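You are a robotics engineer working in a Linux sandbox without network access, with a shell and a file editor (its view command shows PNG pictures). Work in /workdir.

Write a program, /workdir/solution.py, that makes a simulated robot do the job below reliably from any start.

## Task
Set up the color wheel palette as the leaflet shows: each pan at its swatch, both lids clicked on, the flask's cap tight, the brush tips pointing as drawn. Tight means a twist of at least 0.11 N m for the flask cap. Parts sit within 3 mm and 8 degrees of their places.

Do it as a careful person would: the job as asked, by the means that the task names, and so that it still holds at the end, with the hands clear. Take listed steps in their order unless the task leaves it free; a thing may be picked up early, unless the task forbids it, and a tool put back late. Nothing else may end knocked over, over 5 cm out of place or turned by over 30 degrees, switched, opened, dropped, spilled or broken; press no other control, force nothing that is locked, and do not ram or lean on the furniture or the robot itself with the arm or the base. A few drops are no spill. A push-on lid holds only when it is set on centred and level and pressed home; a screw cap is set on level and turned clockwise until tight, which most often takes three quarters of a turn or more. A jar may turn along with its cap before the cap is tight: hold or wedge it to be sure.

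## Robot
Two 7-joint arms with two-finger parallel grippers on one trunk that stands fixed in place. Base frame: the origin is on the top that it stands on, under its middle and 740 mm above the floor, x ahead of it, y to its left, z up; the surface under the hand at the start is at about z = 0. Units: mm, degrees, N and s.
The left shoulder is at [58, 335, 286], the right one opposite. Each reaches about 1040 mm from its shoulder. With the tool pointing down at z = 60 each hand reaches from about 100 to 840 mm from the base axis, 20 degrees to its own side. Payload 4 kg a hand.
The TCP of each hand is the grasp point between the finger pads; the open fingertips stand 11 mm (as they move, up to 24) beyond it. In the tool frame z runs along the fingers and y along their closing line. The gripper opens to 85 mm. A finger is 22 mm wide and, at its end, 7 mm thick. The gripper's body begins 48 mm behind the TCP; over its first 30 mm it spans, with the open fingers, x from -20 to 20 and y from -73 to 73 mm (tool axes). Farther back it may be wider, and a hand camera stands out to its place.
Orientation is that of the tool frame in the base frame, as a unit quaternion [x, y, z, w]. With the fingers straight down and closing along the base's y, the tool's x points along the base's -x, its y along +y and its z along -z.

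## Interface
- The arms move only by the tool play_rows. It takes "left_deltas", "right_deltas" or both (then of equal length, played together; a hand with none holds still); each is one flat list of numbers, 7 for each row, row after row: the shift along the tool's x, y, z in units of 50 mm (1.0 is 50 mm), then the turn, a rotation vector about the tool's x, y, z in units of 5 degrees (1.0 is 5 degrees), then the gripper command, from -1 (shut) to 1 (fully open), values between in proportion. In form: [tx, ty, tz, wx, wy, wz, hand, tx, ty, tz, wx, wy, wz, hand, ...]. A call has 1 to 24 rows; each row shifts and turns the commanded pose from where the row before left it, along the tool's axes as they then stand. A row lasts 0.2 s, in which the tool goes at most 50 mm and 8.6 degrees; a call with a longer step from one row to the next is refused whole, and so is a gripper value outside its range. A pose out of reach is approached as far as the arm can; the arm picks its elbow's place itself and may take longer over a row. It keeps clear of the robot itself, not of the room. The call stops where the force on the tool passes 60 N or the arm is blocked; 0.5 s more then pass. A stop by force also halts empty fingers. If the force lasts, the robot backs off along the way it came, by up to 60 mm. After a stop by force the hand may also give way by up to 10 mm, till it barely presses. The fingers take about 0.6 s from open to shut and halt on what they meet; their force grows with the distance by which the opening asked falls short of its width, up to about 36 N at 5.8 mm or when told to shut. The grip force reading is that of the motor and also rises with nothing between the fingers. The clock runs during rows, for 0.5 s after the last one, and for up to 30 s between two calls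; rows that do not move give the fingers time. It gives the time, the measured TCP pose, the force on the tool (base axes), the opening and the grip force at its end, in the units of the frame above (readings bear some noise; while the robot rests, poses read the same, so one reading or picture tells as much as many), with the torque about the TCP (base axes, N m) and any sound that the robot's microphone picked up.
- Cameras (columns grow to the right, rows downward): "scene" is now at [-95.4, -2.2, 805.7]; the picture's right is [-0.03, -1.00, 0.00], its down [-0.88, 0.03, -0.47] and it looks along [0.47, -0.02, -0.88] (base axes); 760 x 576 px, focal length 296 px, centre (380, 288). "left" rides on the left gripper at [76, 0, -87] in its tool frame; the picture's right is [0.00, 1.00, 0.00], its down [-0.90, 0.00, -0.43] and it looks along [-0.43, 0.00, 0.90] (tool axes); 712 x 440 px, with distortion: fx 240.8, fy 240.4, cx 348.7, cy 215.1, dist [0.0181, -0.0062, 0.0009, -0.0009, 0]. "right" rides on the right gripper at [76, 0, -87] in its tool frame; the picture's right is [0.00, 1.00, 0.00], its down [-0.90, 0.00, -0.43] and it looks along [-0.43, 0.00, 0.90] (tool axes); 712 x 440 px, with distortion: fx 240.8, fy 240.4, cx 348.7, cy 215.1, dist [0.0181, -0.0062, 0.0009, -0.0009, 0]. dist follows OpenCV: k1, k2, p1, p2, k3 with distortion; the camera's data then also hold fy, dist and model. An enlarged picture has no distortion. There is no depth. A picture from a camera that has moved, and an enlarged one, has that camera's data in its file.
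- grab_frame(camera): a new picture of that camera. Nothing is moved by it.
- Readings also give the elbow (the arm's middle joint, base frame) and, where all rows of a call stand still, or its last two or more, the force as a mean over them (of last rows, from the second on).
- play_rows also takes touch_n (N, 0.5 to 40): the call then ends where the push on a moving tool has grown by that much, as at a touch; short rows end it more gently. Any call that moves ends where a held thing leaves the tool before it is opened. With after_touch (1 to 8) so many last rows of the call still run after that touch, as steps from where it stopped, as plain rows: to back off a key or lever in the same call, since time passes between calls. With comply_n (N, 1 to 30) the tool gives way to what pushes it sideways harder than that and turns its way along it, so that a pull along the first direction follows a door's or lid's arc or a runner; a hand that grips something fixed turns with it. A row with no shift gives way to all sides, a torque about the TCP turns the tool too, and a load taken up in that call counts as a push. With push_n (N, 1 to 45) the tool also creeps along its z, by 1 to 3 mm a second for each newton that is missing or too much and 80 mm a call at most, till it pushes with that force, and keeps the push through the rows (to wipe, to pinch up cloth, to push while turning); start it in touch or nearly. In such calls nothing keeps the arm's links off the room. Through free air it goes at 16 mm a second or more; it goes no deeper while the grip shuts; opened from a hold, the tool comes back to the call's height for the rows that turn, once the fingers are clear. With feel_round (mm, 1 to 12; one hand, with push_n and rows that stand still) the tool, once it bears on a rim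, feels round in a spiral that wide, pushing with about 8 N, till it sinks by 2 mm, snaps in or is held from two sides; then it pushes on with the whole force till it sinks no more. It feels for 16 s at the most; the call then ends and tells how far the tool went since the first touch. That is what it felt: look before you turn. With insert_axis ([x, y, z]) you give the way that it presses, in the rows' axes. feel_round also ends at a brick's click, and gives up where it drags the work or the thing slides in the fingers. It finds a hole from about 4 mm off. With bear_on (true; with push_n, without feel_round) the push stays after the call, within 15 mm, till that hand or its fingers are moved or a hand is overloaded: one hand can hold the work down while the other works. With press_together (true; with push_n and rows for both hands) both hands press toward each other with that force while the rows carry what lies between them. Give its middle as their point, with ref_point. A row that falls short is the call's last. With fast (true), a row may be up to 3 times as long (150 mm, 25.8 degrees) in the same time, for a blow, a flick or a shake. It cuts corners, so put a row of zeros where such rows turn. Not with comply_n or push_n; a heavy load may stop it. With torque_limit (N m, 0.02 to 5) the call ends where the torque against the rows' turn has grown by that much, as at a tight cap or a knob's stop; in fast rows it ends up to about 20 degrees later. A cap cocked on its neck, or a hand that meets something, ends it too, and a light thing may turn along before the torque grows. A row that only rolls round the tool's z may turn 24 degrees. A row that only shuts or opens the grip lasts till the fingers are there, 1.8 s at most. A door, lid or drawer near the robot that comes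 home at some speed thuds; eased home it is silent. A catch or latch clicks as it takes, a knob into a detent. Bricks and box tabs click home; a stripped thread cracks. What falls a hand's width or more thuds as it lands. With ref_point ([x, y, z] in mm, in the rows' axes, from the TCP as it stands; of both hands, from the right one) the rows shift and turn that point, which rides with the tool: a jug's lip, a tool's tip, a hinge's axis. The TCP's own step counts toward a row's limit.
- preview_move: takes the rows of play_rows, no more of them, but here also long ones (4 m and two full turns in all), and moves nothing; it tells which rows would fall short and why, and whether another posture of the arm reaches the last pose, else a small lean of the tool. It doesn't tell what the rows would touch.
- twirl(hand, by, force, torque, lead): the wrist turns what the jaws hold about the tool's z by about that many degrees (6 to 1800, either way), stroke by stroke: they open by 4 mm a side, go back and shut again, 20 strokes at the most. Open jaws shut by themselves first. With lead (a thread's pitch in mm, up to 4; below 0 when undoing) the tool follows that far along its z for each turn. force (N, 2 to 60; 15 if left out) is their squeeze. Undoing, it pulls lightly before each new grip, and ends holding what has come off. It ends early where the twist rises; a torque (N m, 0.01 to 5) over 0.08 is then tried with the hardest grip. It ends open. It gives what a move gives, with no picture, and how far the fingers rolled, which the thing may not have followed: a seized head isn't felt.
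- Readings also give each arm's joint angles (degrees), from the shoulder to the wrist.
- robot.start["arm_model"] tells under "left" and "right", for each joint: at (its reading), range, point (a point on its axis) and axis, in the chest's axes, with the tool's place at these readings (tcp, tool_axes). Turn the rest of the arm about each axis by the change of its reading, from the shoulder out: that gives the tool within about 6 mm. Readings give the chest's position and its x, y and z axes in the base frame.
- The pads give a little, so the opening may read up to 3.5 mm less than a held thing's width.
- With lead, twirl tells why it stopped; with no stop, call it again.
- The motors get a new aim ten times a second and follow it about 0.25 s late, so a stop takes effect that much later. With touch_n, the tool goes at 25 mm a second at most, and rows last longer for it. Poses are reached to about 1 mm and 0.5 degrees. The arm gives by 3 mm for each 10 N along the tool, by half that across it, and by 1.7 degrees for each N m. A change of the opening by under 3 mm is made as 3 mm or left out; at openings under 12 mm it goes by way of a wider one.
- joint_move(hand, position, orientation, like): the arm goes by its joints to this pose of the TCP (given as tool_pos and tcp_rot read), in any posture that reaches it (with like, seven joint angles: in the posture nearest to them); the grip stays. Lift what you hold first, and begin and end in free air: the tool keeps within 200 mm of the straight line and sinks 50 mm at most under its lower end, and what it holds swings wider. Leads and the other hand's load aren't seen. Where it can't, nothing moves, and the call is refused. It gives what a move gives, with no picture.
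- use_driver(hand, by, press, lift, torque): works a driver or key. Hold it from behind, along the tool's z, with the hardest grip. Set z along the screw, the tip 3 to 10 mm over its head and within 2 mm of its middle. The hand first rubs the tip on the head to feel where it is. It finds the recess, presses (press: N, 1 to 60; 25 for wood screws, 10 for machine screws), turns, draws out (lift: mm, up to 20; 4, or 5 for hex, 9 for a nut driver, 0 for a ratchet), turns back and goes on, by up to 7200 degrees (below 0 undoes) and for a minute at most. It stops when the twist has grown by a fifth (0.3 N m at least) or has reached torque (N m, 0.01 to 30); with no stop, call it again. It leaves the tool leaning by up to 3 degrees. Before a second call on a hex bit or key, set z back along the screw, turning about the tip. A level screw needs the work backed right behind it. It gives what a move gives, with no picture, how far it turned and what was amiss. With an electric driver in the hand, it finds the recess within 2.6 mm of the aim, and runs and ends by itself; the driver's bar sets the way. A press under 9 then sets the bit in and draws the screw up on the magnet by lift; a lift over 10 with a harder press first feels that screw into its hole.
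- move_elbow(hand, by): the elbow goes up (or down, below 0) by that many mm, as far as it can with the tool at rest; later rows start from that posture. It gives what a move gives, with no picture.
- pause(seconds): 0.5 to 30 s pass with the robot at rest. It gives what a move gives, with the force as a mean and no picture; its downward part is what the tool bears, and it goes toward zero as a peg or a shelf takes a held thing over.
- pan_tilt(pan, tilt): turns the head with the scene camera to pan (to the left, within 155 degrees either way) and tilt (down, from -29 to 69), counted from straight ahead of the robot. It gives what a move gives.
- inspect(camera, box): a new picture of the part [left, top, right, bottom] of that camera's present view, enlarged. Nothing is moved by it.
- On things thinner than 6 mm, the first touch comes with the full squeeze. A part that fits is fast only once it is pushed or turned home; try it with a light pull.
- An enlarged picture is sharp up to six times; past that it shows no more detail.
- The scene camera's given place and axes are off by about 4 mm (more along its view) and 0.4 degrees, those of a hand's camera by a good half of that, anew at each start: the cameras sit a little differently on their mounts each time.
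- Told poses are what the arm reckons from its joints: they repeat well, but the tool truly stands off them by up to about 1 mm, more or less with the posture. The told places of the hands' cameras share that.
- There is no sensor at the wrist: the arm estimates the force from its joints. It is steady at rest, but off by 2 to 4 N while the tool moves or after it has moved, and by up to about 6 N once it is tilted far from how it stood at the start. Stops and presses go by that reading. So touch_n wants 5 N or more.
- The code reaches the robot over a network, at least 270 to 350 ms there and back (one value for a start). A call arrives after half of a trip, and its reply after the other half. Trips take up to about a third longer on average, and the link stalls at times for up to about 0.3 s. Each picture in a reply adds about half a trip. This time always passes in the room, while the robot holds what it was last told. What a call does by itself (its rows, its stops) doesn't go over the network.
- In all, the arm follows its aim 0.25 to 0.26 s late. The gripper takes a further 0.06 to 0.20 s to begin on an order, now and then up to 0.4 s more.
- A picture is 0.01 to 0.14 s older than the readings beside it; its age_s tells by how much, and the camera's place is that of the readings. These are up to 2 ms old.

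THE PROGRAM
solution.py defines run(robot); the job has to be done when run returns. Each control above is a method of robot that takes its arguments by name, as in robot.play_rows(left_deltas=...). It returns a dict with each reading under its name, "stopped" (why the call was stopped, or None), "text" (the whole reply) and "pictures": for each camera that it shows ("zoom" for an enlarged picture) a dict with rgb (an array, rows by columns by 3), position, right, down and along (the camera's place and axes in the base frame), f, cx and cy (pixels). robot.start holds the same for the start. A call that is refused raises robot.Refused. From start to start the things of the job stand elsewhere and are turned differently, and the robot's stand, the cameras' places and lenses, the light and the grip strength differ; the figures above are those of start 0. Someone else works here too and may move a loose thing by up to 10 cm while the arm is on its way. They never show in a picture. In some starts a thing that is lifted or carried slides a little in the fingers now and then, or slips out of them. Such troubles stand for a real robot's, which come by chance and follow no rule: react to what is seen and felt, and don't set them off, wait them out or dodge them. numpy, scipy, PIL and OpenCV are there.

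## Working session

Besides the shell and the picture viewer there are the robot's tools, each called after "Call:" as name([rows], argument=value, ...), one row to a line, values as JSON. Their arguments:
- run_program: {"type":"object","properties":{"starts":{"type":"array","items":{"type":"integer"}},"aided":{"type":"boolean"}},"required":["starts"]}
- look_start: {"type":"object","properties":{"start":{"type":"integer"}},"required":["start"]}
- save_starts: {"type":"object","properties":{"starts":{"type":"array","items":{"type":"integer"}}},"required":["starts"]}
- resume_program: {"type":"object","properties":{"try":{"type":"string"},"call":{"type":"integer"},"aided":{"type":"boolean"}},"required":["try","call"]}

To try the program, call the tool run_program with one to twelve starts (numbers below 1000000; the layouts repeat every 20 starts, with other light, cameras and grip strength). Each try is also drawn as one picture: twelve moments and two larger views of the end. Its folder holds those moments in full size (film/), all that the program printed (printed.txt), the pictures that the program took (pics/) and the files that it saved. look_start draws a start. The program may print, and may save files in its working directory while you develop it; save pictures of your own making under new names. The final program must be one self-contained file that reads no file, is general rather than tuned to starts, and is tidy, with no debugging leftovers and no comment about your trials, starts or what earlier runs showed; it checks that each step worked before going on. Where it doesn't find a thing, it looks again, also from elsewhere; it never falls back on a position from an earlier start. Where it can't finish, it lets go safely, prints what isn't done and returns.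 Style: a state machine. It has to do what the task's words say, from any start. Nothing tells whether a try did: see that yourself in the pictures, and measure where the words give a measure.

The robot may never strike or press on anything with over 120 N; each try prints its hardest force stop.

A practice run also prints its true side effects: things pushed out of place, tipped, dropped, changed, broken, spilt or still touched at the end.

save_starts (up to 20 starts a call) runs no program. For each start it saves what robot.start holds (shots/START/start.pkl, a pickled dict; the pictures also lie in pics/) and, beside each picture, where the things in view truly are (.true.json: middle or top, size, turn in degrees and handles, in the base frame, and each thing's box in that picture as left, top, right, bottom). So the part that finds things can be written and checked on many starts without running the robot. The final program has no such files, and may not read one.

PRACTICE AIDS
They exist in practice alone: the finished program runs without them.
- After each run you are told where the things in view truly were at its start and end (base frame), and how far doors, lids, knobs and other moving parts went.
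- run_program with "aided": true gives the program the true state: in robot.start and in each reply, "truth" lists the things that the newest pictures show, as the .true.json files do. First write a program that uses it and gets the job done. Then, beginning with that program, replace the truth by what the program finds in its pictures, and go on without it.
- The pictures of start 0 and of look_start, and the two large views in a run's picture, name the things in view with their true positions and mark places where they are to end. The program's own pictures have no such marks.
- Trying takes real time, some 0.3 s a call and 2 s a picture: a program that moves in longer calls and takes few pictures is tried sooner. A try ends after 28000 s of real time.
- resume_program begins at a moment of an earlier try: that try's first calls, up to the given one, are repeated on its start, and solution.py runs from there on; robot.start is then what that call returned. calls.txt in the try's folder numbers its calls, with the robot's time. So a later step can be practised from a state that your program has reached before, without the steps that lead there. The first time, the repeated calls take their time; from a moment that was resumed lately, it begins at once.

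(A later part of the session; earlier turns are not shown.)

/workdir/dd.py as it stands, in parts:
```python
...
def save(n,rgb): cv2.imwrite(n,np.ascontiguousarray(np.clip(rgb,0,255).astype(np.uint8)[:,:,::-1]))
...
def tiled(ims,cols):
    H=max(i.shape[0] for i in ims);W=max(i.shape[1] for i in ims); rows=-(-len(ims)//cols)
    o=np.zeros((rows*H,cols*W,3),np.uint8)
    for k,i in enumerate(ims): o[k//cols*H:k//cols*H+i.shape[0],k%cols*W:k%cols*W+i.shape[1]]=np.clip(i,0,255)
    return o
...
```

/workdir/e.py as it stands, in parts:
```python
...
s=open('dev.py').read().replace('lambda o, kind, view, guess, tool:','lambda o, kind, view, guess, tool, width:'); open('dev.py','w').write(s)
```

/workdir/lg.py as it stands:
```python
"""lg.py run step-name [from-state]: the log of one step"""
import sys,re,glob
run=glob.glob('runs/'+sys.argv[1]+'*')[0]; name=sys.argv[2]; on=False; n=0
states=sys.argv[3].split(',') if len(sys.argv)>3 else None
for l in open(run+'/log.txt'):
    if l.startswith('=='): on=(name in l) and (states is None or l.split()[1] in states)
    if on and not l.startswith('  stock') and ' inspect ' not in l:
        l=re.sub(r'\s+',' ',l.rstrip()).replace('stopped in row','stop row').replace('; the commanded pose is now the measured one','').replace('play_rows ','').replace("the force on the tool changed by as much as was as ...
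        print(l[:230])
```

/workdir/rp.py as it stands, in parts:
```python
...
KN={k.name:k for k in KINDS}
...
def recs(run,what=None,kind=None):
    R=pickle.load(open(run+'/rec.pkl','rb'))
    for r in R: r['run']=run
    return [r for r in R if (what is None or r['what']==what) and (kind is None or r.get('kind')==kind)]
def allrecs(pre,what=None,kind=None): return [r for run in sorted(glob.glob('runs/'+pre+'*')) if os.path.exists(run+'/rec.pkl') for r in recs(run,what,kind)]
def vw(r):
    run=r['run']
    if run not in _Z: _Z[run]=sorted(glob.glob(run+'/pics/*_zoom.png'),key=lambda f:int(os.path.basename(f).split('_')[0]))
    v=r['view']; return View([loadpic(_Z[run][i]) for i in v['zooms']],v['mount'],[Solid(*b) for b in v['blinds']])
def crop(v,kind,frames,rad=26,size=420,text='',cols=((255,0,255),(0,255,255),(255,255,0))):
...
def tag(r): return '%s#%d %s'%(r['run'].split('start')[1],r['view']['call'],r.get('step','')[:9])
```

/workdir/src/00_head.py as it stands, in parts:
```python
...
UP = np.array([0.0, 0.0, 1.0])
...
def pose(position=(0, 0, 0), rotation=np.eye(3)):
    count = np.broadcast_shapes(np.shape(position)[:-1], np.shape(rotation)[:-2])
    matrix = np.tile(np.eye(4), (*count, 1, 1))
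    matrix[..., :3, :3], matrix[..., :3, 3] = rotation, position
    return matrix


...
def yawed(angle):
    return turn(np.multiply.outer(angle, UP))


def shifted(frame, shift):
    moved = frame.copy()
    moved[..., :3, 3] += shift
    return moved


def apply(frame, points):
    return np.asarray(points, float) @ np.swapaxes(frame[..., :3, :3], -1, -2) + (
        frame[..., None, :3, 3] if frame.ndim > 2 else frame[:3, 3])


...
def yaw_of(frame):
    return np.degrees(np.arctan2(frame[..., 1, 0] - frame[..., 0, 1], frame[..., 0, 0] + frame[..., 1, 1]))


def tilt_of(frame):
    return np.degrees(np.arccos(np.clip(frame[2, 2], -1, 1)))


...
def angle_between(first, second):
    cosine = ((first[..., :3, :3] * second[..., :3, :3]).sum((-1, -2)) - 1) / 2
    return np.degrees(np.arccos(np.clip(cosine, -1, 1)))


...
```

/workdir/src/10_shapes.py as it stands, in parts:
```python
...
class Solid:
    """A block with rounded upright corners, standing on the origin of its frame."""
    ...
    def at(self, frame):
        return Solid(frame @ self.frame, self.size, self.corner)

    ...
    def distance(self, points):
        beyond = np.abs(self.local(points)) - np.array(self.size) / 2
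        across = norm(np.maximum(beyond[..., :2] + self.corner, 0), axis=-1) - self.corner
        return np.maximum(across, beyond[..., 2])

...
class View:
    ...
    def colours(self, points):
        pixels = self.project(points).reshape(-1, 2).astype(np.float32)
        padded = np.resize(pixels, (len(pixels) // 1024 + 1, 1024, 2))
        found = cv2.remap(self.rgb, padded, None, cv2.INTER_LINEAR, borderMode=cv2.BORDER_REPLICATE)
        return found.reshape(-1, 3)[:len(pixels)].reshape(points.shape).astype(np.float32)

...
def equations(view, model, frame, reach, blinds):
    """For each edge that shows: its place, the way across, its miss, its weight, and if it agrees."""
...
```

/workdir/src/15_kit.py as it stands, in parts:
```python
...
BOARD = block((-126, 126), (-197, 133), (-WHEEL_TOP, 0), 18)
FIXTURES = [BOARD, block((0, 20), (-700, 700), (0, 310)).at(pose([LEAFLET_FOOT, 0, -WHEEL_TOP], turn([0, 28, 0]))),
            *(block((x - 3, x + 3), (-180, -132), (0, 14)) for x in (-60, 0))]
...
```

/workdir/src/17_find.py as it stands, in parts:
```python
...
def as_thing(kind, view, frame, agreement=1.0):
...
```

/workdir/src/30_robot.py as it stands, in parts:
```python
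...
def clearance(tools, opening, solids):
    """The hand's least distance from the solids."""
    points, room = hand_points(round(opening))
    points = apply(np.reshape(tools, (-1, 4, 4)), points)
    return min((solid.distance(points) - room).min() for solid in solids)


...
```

```bash
cd /workdir; python lg.py 016_start7 "umber" 2>/dev/null| grep -v "wheel" | cut -c1-220 | tail -n +120 | grep -v "^ #"; cat > a2.py <<'E'
from rp import *
R=recs('runs/016_start7')
for i,r in enumerate(R):
    if r['what']=='held' and r['step'].startswith('umber'):
        st=[x for x in R[:i] if x['what']=='stock'][-1]; si=[x for x in R[:i] if x['what']=='sits'][-1]
        wheel=si['wheel']; held=inv(r['tool'])@r['out'][0]
        seat=wheel@pose(rotation=yawed(90))@pose([88,0,0])
        seat=min((seat@pose(rotation=yawed(a)) for a in (0,180)),key=lambda s:angle_between(s,r['out'][0]))
        tool=shifted(seat,UP)@inv(held)
        S={f'{k}{f[:3,3].round()}':KN[k].body.at(f) for k,f in st['things']}
        S.update({f'placed{Solid(*b).frame[:3,3].round()}':Solid(*b) for b in si['placed']}); S.update({f'fix{n}':s.at(wheel) for n,s in enumerate(FIXTURES)})
        print(r['view']['call'],sorted((round(clearance(tool,32,[s]),1),k) for k,s in S.items())[:3])
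E
python a2.py
```

```text
== CHOOSE umber pan (real 295 cpu 34)
== APPROACH umber pan (real 295 cpu 34)
 plan left thing [168.99 262.99 -1.34] yaw 145.2 tilt 0.0 agr 1.00 odd 0.03 vs umber whol [-1. -0. -1.8] lean 40 w 32/46 spin -55 h 50 q [-80. 53. -75. 119. 19. 74. 115.]
 plan left thing [169.2 262.66 -0.34] yaw 145.3 tilt 0.0 agr 1.00 odd 0.02 vs umber whol [-0.8 -0.3 -0.8] lean 40 w 32/46 spin -55 h 50 q [-80. 53. -74. 119. 19. 74. 116.]
== GRASP umber pan (real 298 cpu 35)
 near [169.22 262.85 -0.78] yaw 145.3 tilt 0.0 agr 1.00 odd 0.03 moved [ 0. 0.2 -0.4] 0.1 vs umber whol [-0.8 -0.1 -1.3]
== CARRY umber pan (real 302 cpu 36)
== SEAT umber pan (real 304 cpu 36)
 held [-5.73 0.18 30.45] dr [-0. 0.9 0. ] d [ 0.2 0.18 -0.02] agr 0.98
 off seat [-0.09 0.64 27. ] r[ 1.1 0.1 -0. ]
!! SETBACK SEAT it has slid too far in the fingers
== RECOVER umber pan (real 304 cpu 36)
== SEARCH umber pan (real 310 cpu 36)
== CHOOSE umber pan (real 315 cpu 38)
== APPROACH umber pan (real 315 cpu 38)
 plan left thing [166.94 261.67 -1.03] yaw 144.9 tilt 0.0 agr 1.00 odd 0.01 vs umber whol [-3.1 -0.3 -1.5] lean 30 w 20/34 spin 125 h 50 q [-13. 65. -93. 115. 39. 95. 116.]
 plan left thing [166.94 261.67 -1.03] yaw 144.9 tilt 0.0 agr 1.00 odd 0.01 vs umber whol [-3.1 -0.3 -1.5] lean 30 w 20/34 spin 125 h 50 q [-13. 65. -93. 115. 39. 95. 116.]
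== GRASP umber pan (real 318 cpu 39)
 near [168.82 263.08 -0.27] yaw 144.8 tilt 0.0 agr 1.00 odd 0.08 moved [1.9 1.4 0.8] 0.1 vs umber whol [-1.2 1.1 -0.8]
== CARRY umber pan (real 321 cpu 39)
== SEAT umber pan (real 325 cpu 39)
 held [-5.61 1.13 30.87] dr [-0. -0.7 0.1] d [-1.48 1.13 -0.38] agr 1.00
 off seat [-2.14 0.36 26.07] r[ 0.1 0.7 -0.1]
 held [-5.57 0.59 30.68] dr [ 0. -0.6 -0. ] d [ 0.04 -0.55 -0.19] agr 0.96
 off seat [0.39 0.35 7.97] r[ 0.1 0.8 -0.2]
 down [-0.45 0.44 2.16] r[ 0.1 0.3 -0.1]
 down [-0.45 0.44 2.16] r[ 0.1 0.3 -0.1]
== RELEASE umber pan (real 328 cpu 39)
== VERIFY umber pan (real 329 cpu 39)
 sits umber pan True [ 0.01 -0.7 -0.81] yaw 0.0 tilt 0.2 agr 1.00 unlike 0.22
== CHOOSE umber pan (real 330 cpu 39)
302 [(np.float64(-1.0), 'pan[343. 215.  25.]'), (np.float64(2.1), 'fix0'), (np.float64(19.8), 'placed[415. 168.  23.]')]
323 [(np.float64(-1.0), 'pan[343. 215.  25.]'), (np.float64(2.9), 'fix0'), (np.float64(22.1), 'placed[415. 168.  23.]')]
345 [(np.float64(-1.0), 'pan[343. 215.  25.]'), (np.float64(2.6), 'fix0'), (np.float64(21.9), 'placed[415. 168.  23.]')]
367 [(np.float64(-1.0), 'pan[343. 215.  25.]'), (np.float64(3.0), 'fix0'), (np.float64(21.2), 'placed[415. 168.  23.]')]
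389 [(np.float64(-1.0), 'pan[343. 215.  25.]'), (np.float64(3.3), 'fix0'), (np.float64(22.2), 'placed[415. 168.  23.]')]
412 [(np.float64(4.9), 'fix0'), (np.float64(44.9), 'placed[415. 168.  23.]'), (np.float64(45.7), 'pan[301. 297.   4.]')]
415 [(np.float64(4.6), 'fix0'), (np.float64(45.3), 'placed[415. 168.  23.]'), (np.float64(45.4), 'pan[301. 297.   4.]')]
```

```bash
cd /workdir; cat > a3.py <<'E'
from rp import *
ims=[]; seen=set()
for r in allrecs('016','stock')+allrecs('015','stock')+allrecs('014','stock'):
    for k,f in r['things']:
        loc=apply(inv(r['wheel']),f[:3,3])
        key=(r['run'],tuple(f[:3,3].round(2)))
        if BOARD.distance(loc*(1,1,0))<=0 and key not in seen:
            seen.add(key); v=vw(r); th=as_thing(KN[k],v,f); agr=equations(v,KN[k].model,f,.5,())[-1].mean()
            print(tag(r),k,loc.round(1),'yaw %.0f tilt %.0f'%(yaw_of(f),tilt_of(f)),'agr %.2f grain %.2f'%(agr,th.grain),{k[:4]:round(x,2) for k,x in th.unlike.items() if x<0.5})
            ims.append(crop(v,KN[k],[f],rad=30,size=350,text=tag(r)+k))
save('v/d5.png',tiled(ims[:12],4))
E
python a3.py
```

```text
6#508  brush [ -32.5 -170.5    6.5] yaw -0 tilt 0 agr 0.99 grain 0.23 {'gree': 0.0}
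7#27  pan [ 3.4 91.2  1.6] yaw 90 tilt 14 agr 0.89 grain 0.37 {'gray': 0.35}
8#700  cap [-12.5 -24.4   1.7] yaw 179 tilt 29 agr 0.86 grain 0.33 {'cap': 0.06}
8#746  brush [ -29.2 -137.2   15.4] yaw 1 tilt 0 agr 0.81 grain 0.62 {'red ': 0.02}
8#751  brush [ -30.1 -141.8    6.8] yaw 0 tilt 0 agr 0.97 grain 0.46 {'red ': 0.02}
8#835  brush [ -29.6 -136.7   15.5] yaw 1 tilt 0 agr 0.79 grain 0.62 {'red ': 0.03}
8#840  cap [  0.4 -27.    3.5] yaw 63 tilt 31 agr 0.82 grain 0.46 {'cap': 0.12}
8#840  brush [ -30.5 -141.2    7.1] yaw 0 tilt 0 agr 0.97 grain 0.46 {'red ': 0.0}
8#919  brush [ -29.7 -136.6   15.6] yaw 1 tilt 0 agr 0.81 grain 0.62 {'red ': 0.04}
8#924  brush [ -30.4 -141.9    6.5] yaw -1 tilt 0 agr 0.91 grain 0.46 {'red ': 0.01}
```

View /workdir/v/d5.png

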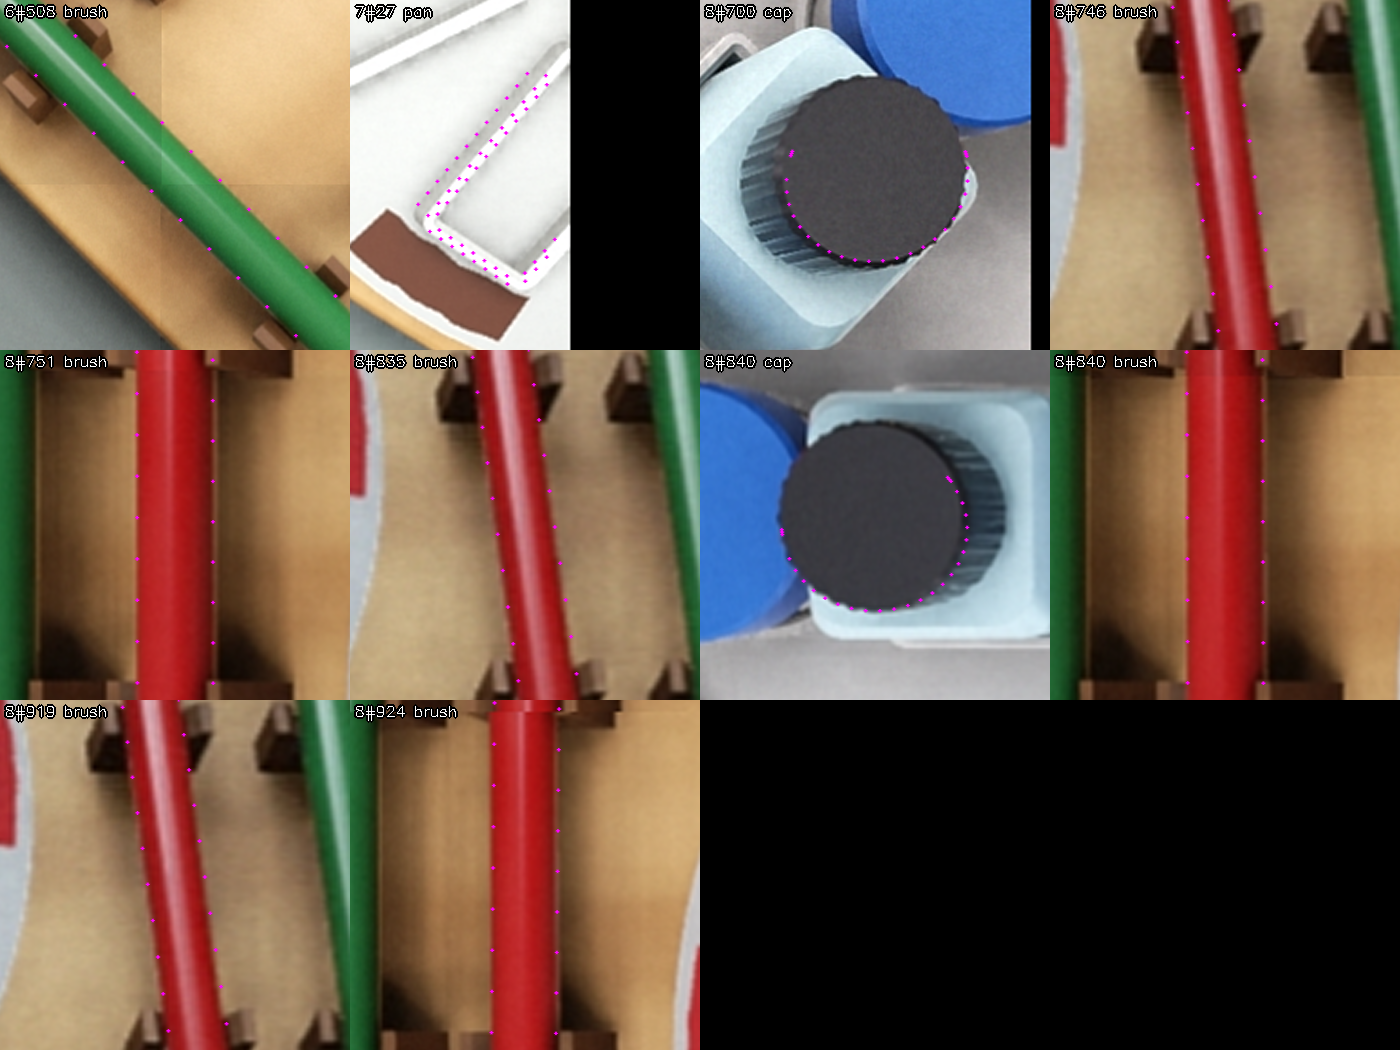

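```bash
cd /workdir; python lg.py 016_start3 "lid" 2>/dev/null| grep -v "wheel" | cut -c1-220 | head -150
```

```text
== APPROACH left cup's lid (real 237 cpu 24)
 plan right thing [ 254.48 -187.79 1.07] yaw 129.4 tilt 6.0 agr 1.00 odd 0.04 lean 10 w 42/56 spin -9 h 68 q [-22. 34. -80. 123. 34. 62. 91.]
 #312 r n3 p[304.6, 33.2, 156.6] F[0.6, -0.1, -1.0] w42.8 t530
 #313 r n1 p[304.6, 33.3, 156.4] F[0.8, 0.0, -0.2] w85.2 t531
 #314 joint_move r n0 p[272.8, -178.6, 164.5] F[1.8, -2.0, 0.3] w85.2 t535
 plan right thing [ 254.84 -195.54 2.14] yaw 33.2 tilt 0.0 agr 0.97 odd 0.04 lean 10 w 42/56 spin -3 h 68 q [-31. 36. -80. 123. 32. 61. 106.]
 #316 joint_move r n0 p[282.3, -198.6, 164.3] F[3.2, -1.6, -0.5] w85.2 t538
 plan right thing [ 255.04 -195.12 1.83] yaw 36.7 tilt 0.0 agr 1.00 odd 0.03 lean 10 w 42/56 spin -7 h 68 q [-30. 36. -80. 123. 32. 61. 109.]
== GRASP left cup's lid (real 244 cpu 27)
 #318 r n5 p[261.4, -195.9, 49.0] F[1.2, -0.7, -2.0] w56.4 t542
 near [ 253.98 -195.51 4.32] yaw 35.9 tilt 0.0 agr 0.91 odd 0.02 moved [-1.1 -0.4 2.5] 0.0
 #320 r n1 p[261.0, -196.2, 41.8] F[1.0, 0.2, 0.4] w56.4 t543
 #321 r n5 {'touch_n': 7.0} p[258.1, -194.4, 28.9] F[1.6, -0.1, 5.1] w47.6 t546 stop row 5 (right hand): TOUCH
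 #322 r n1 p[258.3, -197.1, 31.0] F[1.9, -1.2, -0.1] w56.0 t547
 #323 r n1 p[258.1, -196.8, 30.8] F[1.3, -1.6, -0.5] w42.0 t548
== CARRY left cup's lid (real 247 cpu 27)
 #324 r n6 p[258.0, -196.1, 95.3] F[1.1, -0.9, -0.1] w42.0 t550
 #325 r n13 p[293.6, 117.5, 91.6] F[1.1, -3.1, -0.1] w42.0 t554
== SEAT left cup's lid (real 250 cpu 27)
 held [-0.52 -0.53 26.12] dr [ 0. -0.6 0. ] d [ 0.21 -0.53 -0.67] agr 1.00
 off seat [-1.32 -1.21 24.28] r[-0.8 -0.3 0.4]
 #327 r n1 p[294.3, 119.5, 76.1] F[2.0, -1.0, -0.8] w42.0 t556
 #328 r n3 p[295.0, 118.9, 72.7] F[0.6, -0.7, -1.7] w42.0 t557
 held [-0.3 -0.38 25.89] dr [-0.1 0.1 -0. ] d [ 0.22 0.15 -0.23] agr 0.93
 off seat [0.1 0.05 5.84] r[ 0.2 0.2 -0. ]
 #330 r n1 p[294.7, 118.1, 77.1] F[2.1, -0.9, -0.7] w42.0 t558
 #331 r n3 p[294.9, 119.3, 72.5] F[2.2, -1.0, -0.2] w42.0 t560
 held [-0.64 -0.58 25.56] dr [-0. -0.1 -0. ] d [-0.33 -0.2 -0.33] agr 0.97
 off seat [0.24 0.1 5.86] r[-0.2 0.4 0.1]
 #333 r n1 p[293.8, 119.2, 75.8] F[1.2, -0.6, -0.2] w42.0 t561
 #334 r n3 p[295.1, 118.9, 72.2] F[1.9, -2.8, -0.4] w42.0 t563
 held [-0.51 -0.29 25.5 ] dr [-0.1 0.1 -0. ] d [ 0.13 0.29 -0.06] agr 0.93
 off seat [ 0.28 -0.01 5.65] r[-0. 0.4 0.1]
 #336 r n1 p[294.5, 118.6, 76.0] F[1.8, -2.3, -1.9] w42.0 t564
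 #337 r n3 p[295.0, 118.7, 71.8] F[0.2, -0.7, -1.0] w42.0 t566
 held [-0.54 -0.32 25.26] dr [-0. -0.1 -0. ] d [-0.04 -0.02 -0.25] agr 0.97
 off seat [ 0.19 -0.42 5.37] r[-0.1 0.3 0. ]
 #339 r n1 p[294.2, 118.7, 76.1] F[1.3, -1.7, -0.1] w42.0 t567
 #340 r n3 p[294.8, 119.1, 70.8] F[1.9, -0.2, -0.6] w42.0 t569
 held [-0.45 -0.43 25.24] dr [-0. 0.2 -0. ] d [ 0.09 -0.11 -0.02] agr 1.00
 off seat [0.12 0.05 4.58] r[-0. 0.4 0. ]
 #342 r n1 p[294.8, 118.8, 75.5] F[0.6, -1.0, -1.1] w42.0 t570
 #343 r n3 p[294.5, 118.9, 71.5] F[2.3, -1.1, -1.2] w42.0 t572
 held [-0.2 -0.39 25.52] dr [-0. 0.3 -0. ] d [0.25 0.04 0.27] agr 1.00
 off seat [-0.49 0.24 5.03] r[0.3 0.7 0. ]
 #345 r n1 p[294.3, 119.0, 75.6] F[1.8, -1.9, -1.1] w42.0 t573
 #346 r n3 p[294.6, 118.8, 71.5] F[1.5, -0.2, 0.7] w42.0 t575
 held [-0.57 -0.35 25.32] dr [ 0. -0.4 -0. ] d [-0.37 0.04 -0.2 ] agr 1.00
 off seat [ 0.07 -0.21 5.05] r[-0.2 -0.2 0. ]
 #348 r n1 p[294.7, 118.6, 75.8] F[1.8, -1.8, -1.6] w42.0 t576
 #349 r n3 p[294.8, 118.9, 71.9] F[0.2, -2.0, -0.7] w42.0 t578
 held [-0.81 -0.21 25.23] dr [-0. -0.1 -0. ] d [-0.24 0.14 -0.09] agr 1.00
 off seat [ 0.05 -0.07 5.36] r[0. 0.3 0.1]
 #351 r n1 p[294.8, 119.0, 76.0] F[2.9, -1.3, -1.5] w42.0 t580
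 #352 r n3 p[294.7, 119.0, 72.3] F[1.3, 0.1, -0.9] w42.0 t581
 held [-0.74 -0.4 25.36] dr [-0. 0.1 -0. ] d [ 0.06 -0.19 0.14] agr 1.00
 off seat [-0.17 -0.05 5.68] r[0.1 0.3 0.1]
 #354 r n1 p[294.7, 119.5, 76.2] F[1.8, -2.1, -0.8] w42.0 t583
 #355 r n3 p[294.4, 118.8, 72.0] F[3.1, -0.7, 0.7] w42.0 t584
!! SETBACK SEAT it does not go into its seat
== RECOVER left cup's lid (real 269 cpu 27)
 #356 r n2 p[294.5, 118.4, 90.8] F[1.0, -1.0, -1.7] w42.0 t585
 #357 r n13 p[257.4, -196.8, 91.7] F[2.2, -1.5, -0.9] w42.0 t589
 #358 r n24 {'touch_n': 7.0} p[256.6, -196.2, 30.6] F[0.3, -1.0, 0.5] w42.0 t594 stop row 23 (right hand): TOUCH
 #359 r n1 p[256.8, -196.1, 30.5] F[0.8, -1.1, -0.2] w49.2 t596
 #360 r n4 p[256.7, -196.7, 161.4] F[1.6, -0.4, -1.7] w49.2 t598
 #361 r n1 p[256.7, -196.6, 161.1] F[1.3, 0.3, -1.6] w85.2 t599
== SEARCH left cup's lid (real 276 cpu 27)
 #362 joint_move r n0 p[300.0, -250.2, 220.4] F[1.0, 0.6, -0.6] w85.2 t603
== CHOOSE left cup's lid (real 283 cpu 31)
== APPROACH left cup's lid (real 283 cpu 31)
 plan right thing [ 253.21 -196.07 0.5 ] yaw 62.0 tilt 0.0 agr 1.00 odd 0.02 lean 10 w 42/56 spin -2 h 59 q [-22. 35. -77. 121. 33. 64. 129.]
 #367 joint_move r n0 p[279.6, -185.5, 163.7] F[1.8, -1.0, 0.0] w85.2 t610
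 plan right thing [ 253.21 -196.07 0.5 ] yaw 62.0 tilt 0.0 agr 1.00 odd 0.02 lean 10 w 42/56 spin -2 h 59 q [-22. 35. -77. 121. 33. 64. 129.]
== GRASP left cup's lid (real 287 cpu 33)
 #369 r n5 p[260.2, -193.2, 48.6] F[1.9, 0.2, 0.4] w56.4 t614
 near [ 255.42 -197.99 0.48] yaw 62.0 tilt 0.0 agr 0.01 odd 0.64 moved [ 2.2 -1.9 -0. ] 0.0
!! SETBACK GRASP it is not where it was seen
== RECOVER left cup's lid (real 288 cpu 33)
 #371 r n4 p[259.7, -193.1, 159.1] F[0.9, -0.7, 0.1] w56.4 t616
 #372 r n1 p[259.6, -193.1, 158.9] F[0.9, -0.6, 0.2] w85.2 t617
== SEARCH left cup's lid (real 289 cpu 33)
 #373 joint_move r n0 p[299.6, -149.7, 219.8] F[3.2, -1.9, 0.9] w85.2 t620
== CHOOSE left cup's lid (real 293 cpu 34)
== APPROACH left cup's lid (real 293 cpu 34)
 plan right thing [ 247.6 -248.03 2.43] yaw 91.3 tilt 0.0 agr 0.87 odd 0.01 lean 10 w 42/56 spin -1 h 59 q [-32. 33. -81. 126. 33. 63. 142.]
 #378 joint_move r n0 p[271.4, -233.0, 164.3] F[1.6, 0.4, 0.6] w85.2 t626
 plan right thing [ 247.6 -248.03 2.43] yaw 91.3 tilt 0.0 agr 0.87 odd 0.01 lean 10 w 42/56 spin -1 h 59 q [-32. 33. -81. 126. 33. 63. 142.]
== GRASP left cup's lid (real 295 cpu 34)
 #380 r n5 p[253.6, -244.2, 49.4] F[2.5, -0.1, 1.3] w56.4 t629
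 near [ 247.78 -247.99 4.46] yaw 89.9 tilt 0.0 agr 0.96 odd 0.04 moved [0.2 0. 2. ] 0.0
 #382 r n1 p[253.4, -244.4, 41.8] F[2.2, -1.9, 1.4] w56.4 t630
 #383 r n5 {'touch_n': 7.0} p[250.5, -246.1, 27.2] F[2.1, -0.1, 0.4] w56.4 t632 stop row 5 (right hand): TOUCH
 #384 r n1 p[252.0, -246.3, 30.5] F[2.5, 0.4, -1.5] w56.4 t634
 #385 r n1 p[251.9, -245.8, 30.2] F[1.5, 0.5, 1.5] w42.4 t636
== CARRY left cup's lid (real 299 cpu 34)
 #386 r n5 p[251.5, -246.4, 85.7] F[0.6, -1.7, -1.3] w42.4 t637
 #387 r n15 p[294.9, 121.7, 85.2] F[1.0, -2.2, 0.0] w42.4 t641
== SEAT left cup's lid (real 302 cpu 34)
 held [-0.7 -0.73 25.82] dr [-0. -5. -0.] d [-0.89 -0.73 -0.33] agr 0.89
 off seat [ 0.16 -1.66 18.08] r[-4.4 -2.6 -0.2]
 #389 r n1 p[295.9, 122.5, 80.6] F[1.4, -1.8, 0.4] w42.4 t643
 #390 r n3 p[295.0, 122.5, 75.8] F[0.8, -2.0, -0.6] w42.4 t644
 held [-0.7 -0.51 26.01] dr [-0. -0.8 -0. ] d [0. 0.22 0.19] agr 1.00
 off seat [-0.2 0.05 9.07] r[-0.7 -0.4 -0.2]
 #392 r n11 {'touch_n': 7.0} p[296.0, 123.8, 65.6] F[2.0, -2.6, 1.1] w42.4 t648 stop row 11 (right hand): TOUCH
 down [ 1.15 -0.71 -1.09] r[-0.2 -0.5 -0.1]
 down [ 1.15 -0.71 -1.09] r[-0.2 -0.5 -0.1]
== RELEASE left cup's lid (real 307 cpu 35)
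 #393 r n1 p[295.9, 123.7, 65.4] F[1.1, -2.3, -0.4] w49.2 t650
== PRESS left cup's lid (real 308 cpu 35)
 #394 r n1 p[296.0, 123.6, 88.2] F[0.6, -1.6, 1.1] w49.2 t651
 #395 r n1 p[296.0, 123.6, 88.2] F[0.5, -1.5, 1.0] w0.0 t653
 #396 r n3 p[289.7, 118.5, 81.2] F[1.5, -0.4, -0.8] w0.0 t654
 #397 r n23 {'touch_n': 38.0} p[289.2, 119.5, 74.6] F[1.8, -1.8, 3.1] w0.0 t659 heard: snap | stop row 20 (right hand): TOUCH
 #398 r n1 p[291.1, 118.6, 77.9] F[0.1, -1.6, -0.9] w0.0 t660
 #399 r n1 p[291.3, 118.4, 77.9] F[0.0, -1.5, -0.9] w56.8 t661
== VERIFY left cup's lid (real 313 cpu 35)
 #400 r n1 p[290.7, 118.2, 85.7] F[1.2, -0.9, -1.0] w56.8 t662
 sits left cup's lid True [ 0.11 0.98 -1.34] yaw 0.2 tilt 0.0 agr 1.00 unlike 0.01
== CHOOSE left cup's lid (real 314 cpu 35)
== APPROACH right cup's lid (real 314 cpu 35)
 plan right thing [ 244.5 -320.07 0.09] yaw 146.3 tilt 0.3 agr 0.80 odd 0.01 lean 20 w 42/56 spin 4 h 71 q [-35. 37. -72. 119. 32. 74. 151.]
 #402 r n3 p[291.2, 118.1, 159.7] F[0.4, -0.1, -0.6] w56.8 t665
 #403 r n1 p[291.1, 118.3, 159.2] F[0.4, -0.2, -0.3] w85.2 t666
 #404 joint_move r n0 p[294.9, -295.4, 164.0] F[3.5, -1.3, 1.0] w85.2 t670
 plan right thing [ 244.5 -320.07 0.09] yaw 146.3 tilt 0.3 agr 0.80 odd 0.01 lean 20 w 42/56 spin 4 h 71 q [-35. 37. -72. 119. 32. 74. 151.]
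== GRASP right cup's lid (real 317 cpu 35)
 #406 r n6 p[258.4, -313.1, 48.5] F[1.7, -0.6, 0.0] w56.4 t673
 near [ 244.55 -320.93 0.05] yaw 145.1 tilt 0.0 agr 1.00 odd 0.01 moved [ 0.1 -0.9 -0. ] 0.3
 #408 r n1 p[255.4, -315.4, 38.6] F[2.2, -0.8, -0.6] w56.4 t674
 #409 r n5 {'touch_n': 7.0} p[251.9, -317.4, 28.0] F[1.0, -0.4, -0.2] w56.4 t676 stop row 5 (right hand): TOUCH
!! SETBACK GRASP the fingers met something
== RECOVER right cup's lid (real 319 cpu 35)
 #410 r n4 p[251.7, -316.8, 157.9] F[0.4, -0.3, -1.3] w56.4 t678
 #411 r n1 p[250.8, -316.7, 157.7] F[1.5, -0.7, -1.9] w85.2 t679
== SEARCH right cup's lid (real 320 cpu 35)
 #412 joint_move r n0 p[225.2, -250.1, 220.6] F[2.3, -0.2, -0.2] w85.2 t696
== CHOOSE right cup's lid (real 328 cpu 36)
== APPROACH right cup's lid (real 328 cpu 36)
 plan right thing [ 244.69 -319.17 0.27] yaw 45.7 tilt 0.0 agr 0.93 odd 0.01 lean -20 w 42/56 spin 14 h 71 q [-65. 39. -75. 120. 25. 67. -59.]
 #417 joint_move r n0 p[292.1, -351.6, 164.3] F[1.8, -0.9, -0.8] w85.2 t704
 plan right thing [ 245.69 -320.46 -0.26] yaw 54.5 tilt 0.0 agr 0.92 odd 0.02 lean -20 w 42/56 spin 5 h 71 q [-60. 39. -73. 119. 26. 69. -54.]
== GRASP right cup's lid (real 330 cpu 36)
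 #419 r n7 p[260.4, -326.2, 47.4] F[1.3, -1.4, -0.4] w56.4 t708
 near [ 245.15 -320.83 -0.24] yaw 55.3 tilt 0.1 agr 0.93 odd 0.03 moved [-0.5 -0.4 0. ] 0.1
 #421 r n1 p[256.4, -326.4, 38.3] F[3.2, -0.6, -0.8] w56.4 t709
 #422 r n5 {'touch_n': 7.0} p[252.6, -324.2, 28.0] F[1.8, -1.9, 0.6] w56.4 t711 stop row 5 (right hand): TOUCH
!! SETBACK GRASP the fingers met something
== RECOVER right cup's lid (real 332 cpu 37)
```

```bash
cd /workdir; cat > a4.py <<'E'
from rp import *
ims=[]
for s in (2,3,6,7,8,9):
    r=recs('runs/016_start%d'%s,'stock')[0]; v=vw(r)
    xs,ys=np.meshgrid(np.arange(640,-60,-1.5),np.arange(680,-680,-2.0),indexing='ij')
    im=v.colours(np.stack([xs,ys,0*xs+3],-1)); ims.append(im)
save('v/d5.png',tiled(ims,2))
E
python a4.py; python lg.py 016_start3 "right cup's lid" 2>/dev/null| grep -v "wheel" | cut -c1-220 | tail -n +28
```

```text
!! SETBACK GRASP the fingers met something
== RECOVER right cup's lid (real 332 cpu 37)
 #423 r n4 p[253.0, -324.1, 157.7] F[3.2, -0.2, -1.7] w56.4 t712
 #424 r n1 p[252.5, -324.6, 157.5] F[1.8, -1.0, -2.3] w85.2 t714
== SEARCH right cup's lid (real 333 cpu 37)
 #425 joint_move r n0 p[224.9, -250.2, 220.3] F[0.7, -0.7, 0.6] w85.2 t717
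== CHOOSE right cup's lid (real 337 cpu 37)
== APPROACH right cup's lid (real 337 cpu 37)
 plan right thing [ 244.94 -319.03 -1.42] yaw 21.2 tilt 0.0 agr 1.00 odd 0.01 lean -20 w 42/56 spin 9 h 71 q [-45. 39. -72. 117. 29. 73. -41.]
 #430 joint_move r n0 p[303.4, -318.1, 163.6] F[1.2, -0.3, -1.5] w85.2 t725
 plan right thing [ 244.79 -320.12 -0.58] yaw 114.3 tilt 0.0 agr 0.96 odd 0.01 lean -20 w 42/56 spin 6 h 71 q [-40. 38. -71. 117. 31. 74. -35.]
== GRASP right cup's lid (real 340 cpu 38)
 #432 r n7 p[260.2, -315.4, 48.3] F[2.4, -2.3, 0.2] w56.4 t728
 near [ 244.9 -320.27 -0.55] yaw 113.5 tilt 0.0 agr 0.92 odd 0.01 moved [ 0.1 -0.1 0. ] 0.0
 #434 r n1 p[255.7, -317.0, 38.1] F[3.5, -1.5, -0.2] w56.4 t729
 #435 r n5 {'touch_n': 7.0} p[253.7, -318.6, 28.0] F[2.2, -1.6, 1.6] w56.4 t731 stop row 5 (right hand): TOUCH
!! SETBACK GRASP the fingers met something
== RECOVER right cup's lid (real 342 cpu 38)
 #436 r n4 p[252.6, -317.9, 158.0] F[3.4, -1.7, -1.6] w56.4 t733
 #437 r n1 p[252.7, -317.9, 157.8] F[3.9, -1.5, -1.3] w85.2 t734
== SEARCH right cup's lid (real 343 cpu 38)
 #438 joint_move r n0 p[299.5, -349.5, 219.3] F[1.9, -1.9, -0.8] w85.2 t744
== CHOOSE right cup's lid (real 348 cpu 38)
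== APPROACH right cup's lid (real 348 cpu 38)
 plan right thing [ 244.76 -321.44 0.66] yaw 180.0 tilt 0.0 agr 1.00 odd 0.00 lean 20 w 42/56 spin -0 h 71 q [-69. 39. -76. 121. 25. 66. 118.]
 #443 joint_move r n0 p[288.5, -358.4, 164.0] F[3.1, -0.4, 0.2] w85.2 t748
 plan right thing [ 244.76 -321.44 0.66] yaw 180.0 tilt 0.0 agr 1.00 odd 0.00 lean 20 w 42/56 spin -0 h 71 q [-69. 39. -76. 121. 25. 66. 118.]
== GRASP right cup's lid (real 350 cpu 39)
 #445 r n6 p[257.9, -331.2, 48.7] F[3.1, -0.9, -0.3] w56.4 t751
 near [ 244.47 -321.19 -0.28] yaw 178.6 tilt 0.0 agr 1.00 odd 0.00 moved [-0.3 0.2 -0.9] 0.0
 #447 r n1 p[253.3, -329.8, 38.2] F[1.3, -0.6, -2.2] w56.4 t753
 #448 r n5 {'touch_n': 7.0} p[251.1, -326.3, 25.6] F[2.3, -2.1, 1.0] w56.4 t754 stop row 5 (right hand): TOUCH
 #449 r n1 p[250.7, -326.5, 29.6] F[2.8, -1.7, -1.9] w56.4 t756
 #450 r n1 p[250.7, -327.0, 29.2] F[2.5, -1.8, -2.1] w41.6 t757
== CARRY right cup's lid (real 353 cpu 39)
 #451 r n6 p[251.1, -326.9, 100.7] F[2.5, -0.7, -0.9] w41.6 t759
 #452 r n15 p[295.6, 22.2, 98.4] F[1.7, -1.1, -1.7] w41.6 t763
== SEAT right cup's lid (real 355 cpu 39)
 held [-2.41 -0.12 30.53] dr [-0. -0.3 -0. ] d [-0.38 -0.12 -0.08] agr 1.00
 off seat [ 1.5 0.36 27.27] r[ 0.5 -0.1 0. ]
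 #454 r n1 p[297.6, 21.8, 82.1] F[2.1, -1.8, -0.8] w41.6 t765
 #455 r n3 p[296.8, 22.0, 78.7] F[2.2, -1.6, -0.8] w41.6 t766
 held [-2.1 -0.14 30.71] dr [-0. 0.2 0. ] d [ 0.31 -0.02 0.18] agr 1.00
 off seat [0.56 0.29 7.5 ] r[ 0.3 -0.1 0.1]
 #457 r n11 {'touch_n': 7.0} p[297.7, 22.2, 70.9] F[1.6, -1.3, 0.5] w41.6 t770 stop row 10 (right hand): TOUCH
 down [-0.34 0.1 -0.3 ] r[ 0.3 -0.1 0.1]
 down [-0.34 0.1 -0.3 ] r[ 0.3 -0.1 0.1]
== RELEASE right cup's lid (real 359 cpu 39)
 #458 r n1 p[297.8, 22.2, 70.8] F[1.7, -1.1, -0.7] w49.6 t771 heard: snap
== PRESS right cup's lid (real 360 cpu 39)
 #459 r n1 p[297.6, 21.7, 93.6] F[1.7, -2.3, -1.2] w49.6 t772
 #460 r n1 p[297.5, 22.1, 93.9] F[1.8, -0.7, -0.7] w0.0 t773
 #461 r n3 p[291.3, 27.7, 81.1] F[-0.5, -0.4, -1.0] w0.0 t775
 #462 r n23 {'touch_n': 38.0} p[291.0, 27.9, 75.8] F[0.9, -1.8, 2.9] w0.0 t779 stop row 18 (right hand): TOUCH
 #463 r n1 p[290.2, 27.1, 78.1] F[1.6, -1.6, -1.3] w0.0 t780
 #464 r n1 p[289.9, 27.2, 78.6] F[0.7, -1.9, -1.0] w56.0 t782
== VERIFY right cup's lid (real 365 cpu 39)
 #465 r n1 p[289.9, 26.8, 86.4] F[0.9, -0.6, -0.7] w56.0 t783
 sits right cup's lid True [-0.28 -0.66 -0.29] yaw 1.7 tilt 0.0 agr 1.00 unlike 0.02
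== CHOOSE right cup's lid (real 366 cpu 39)
```

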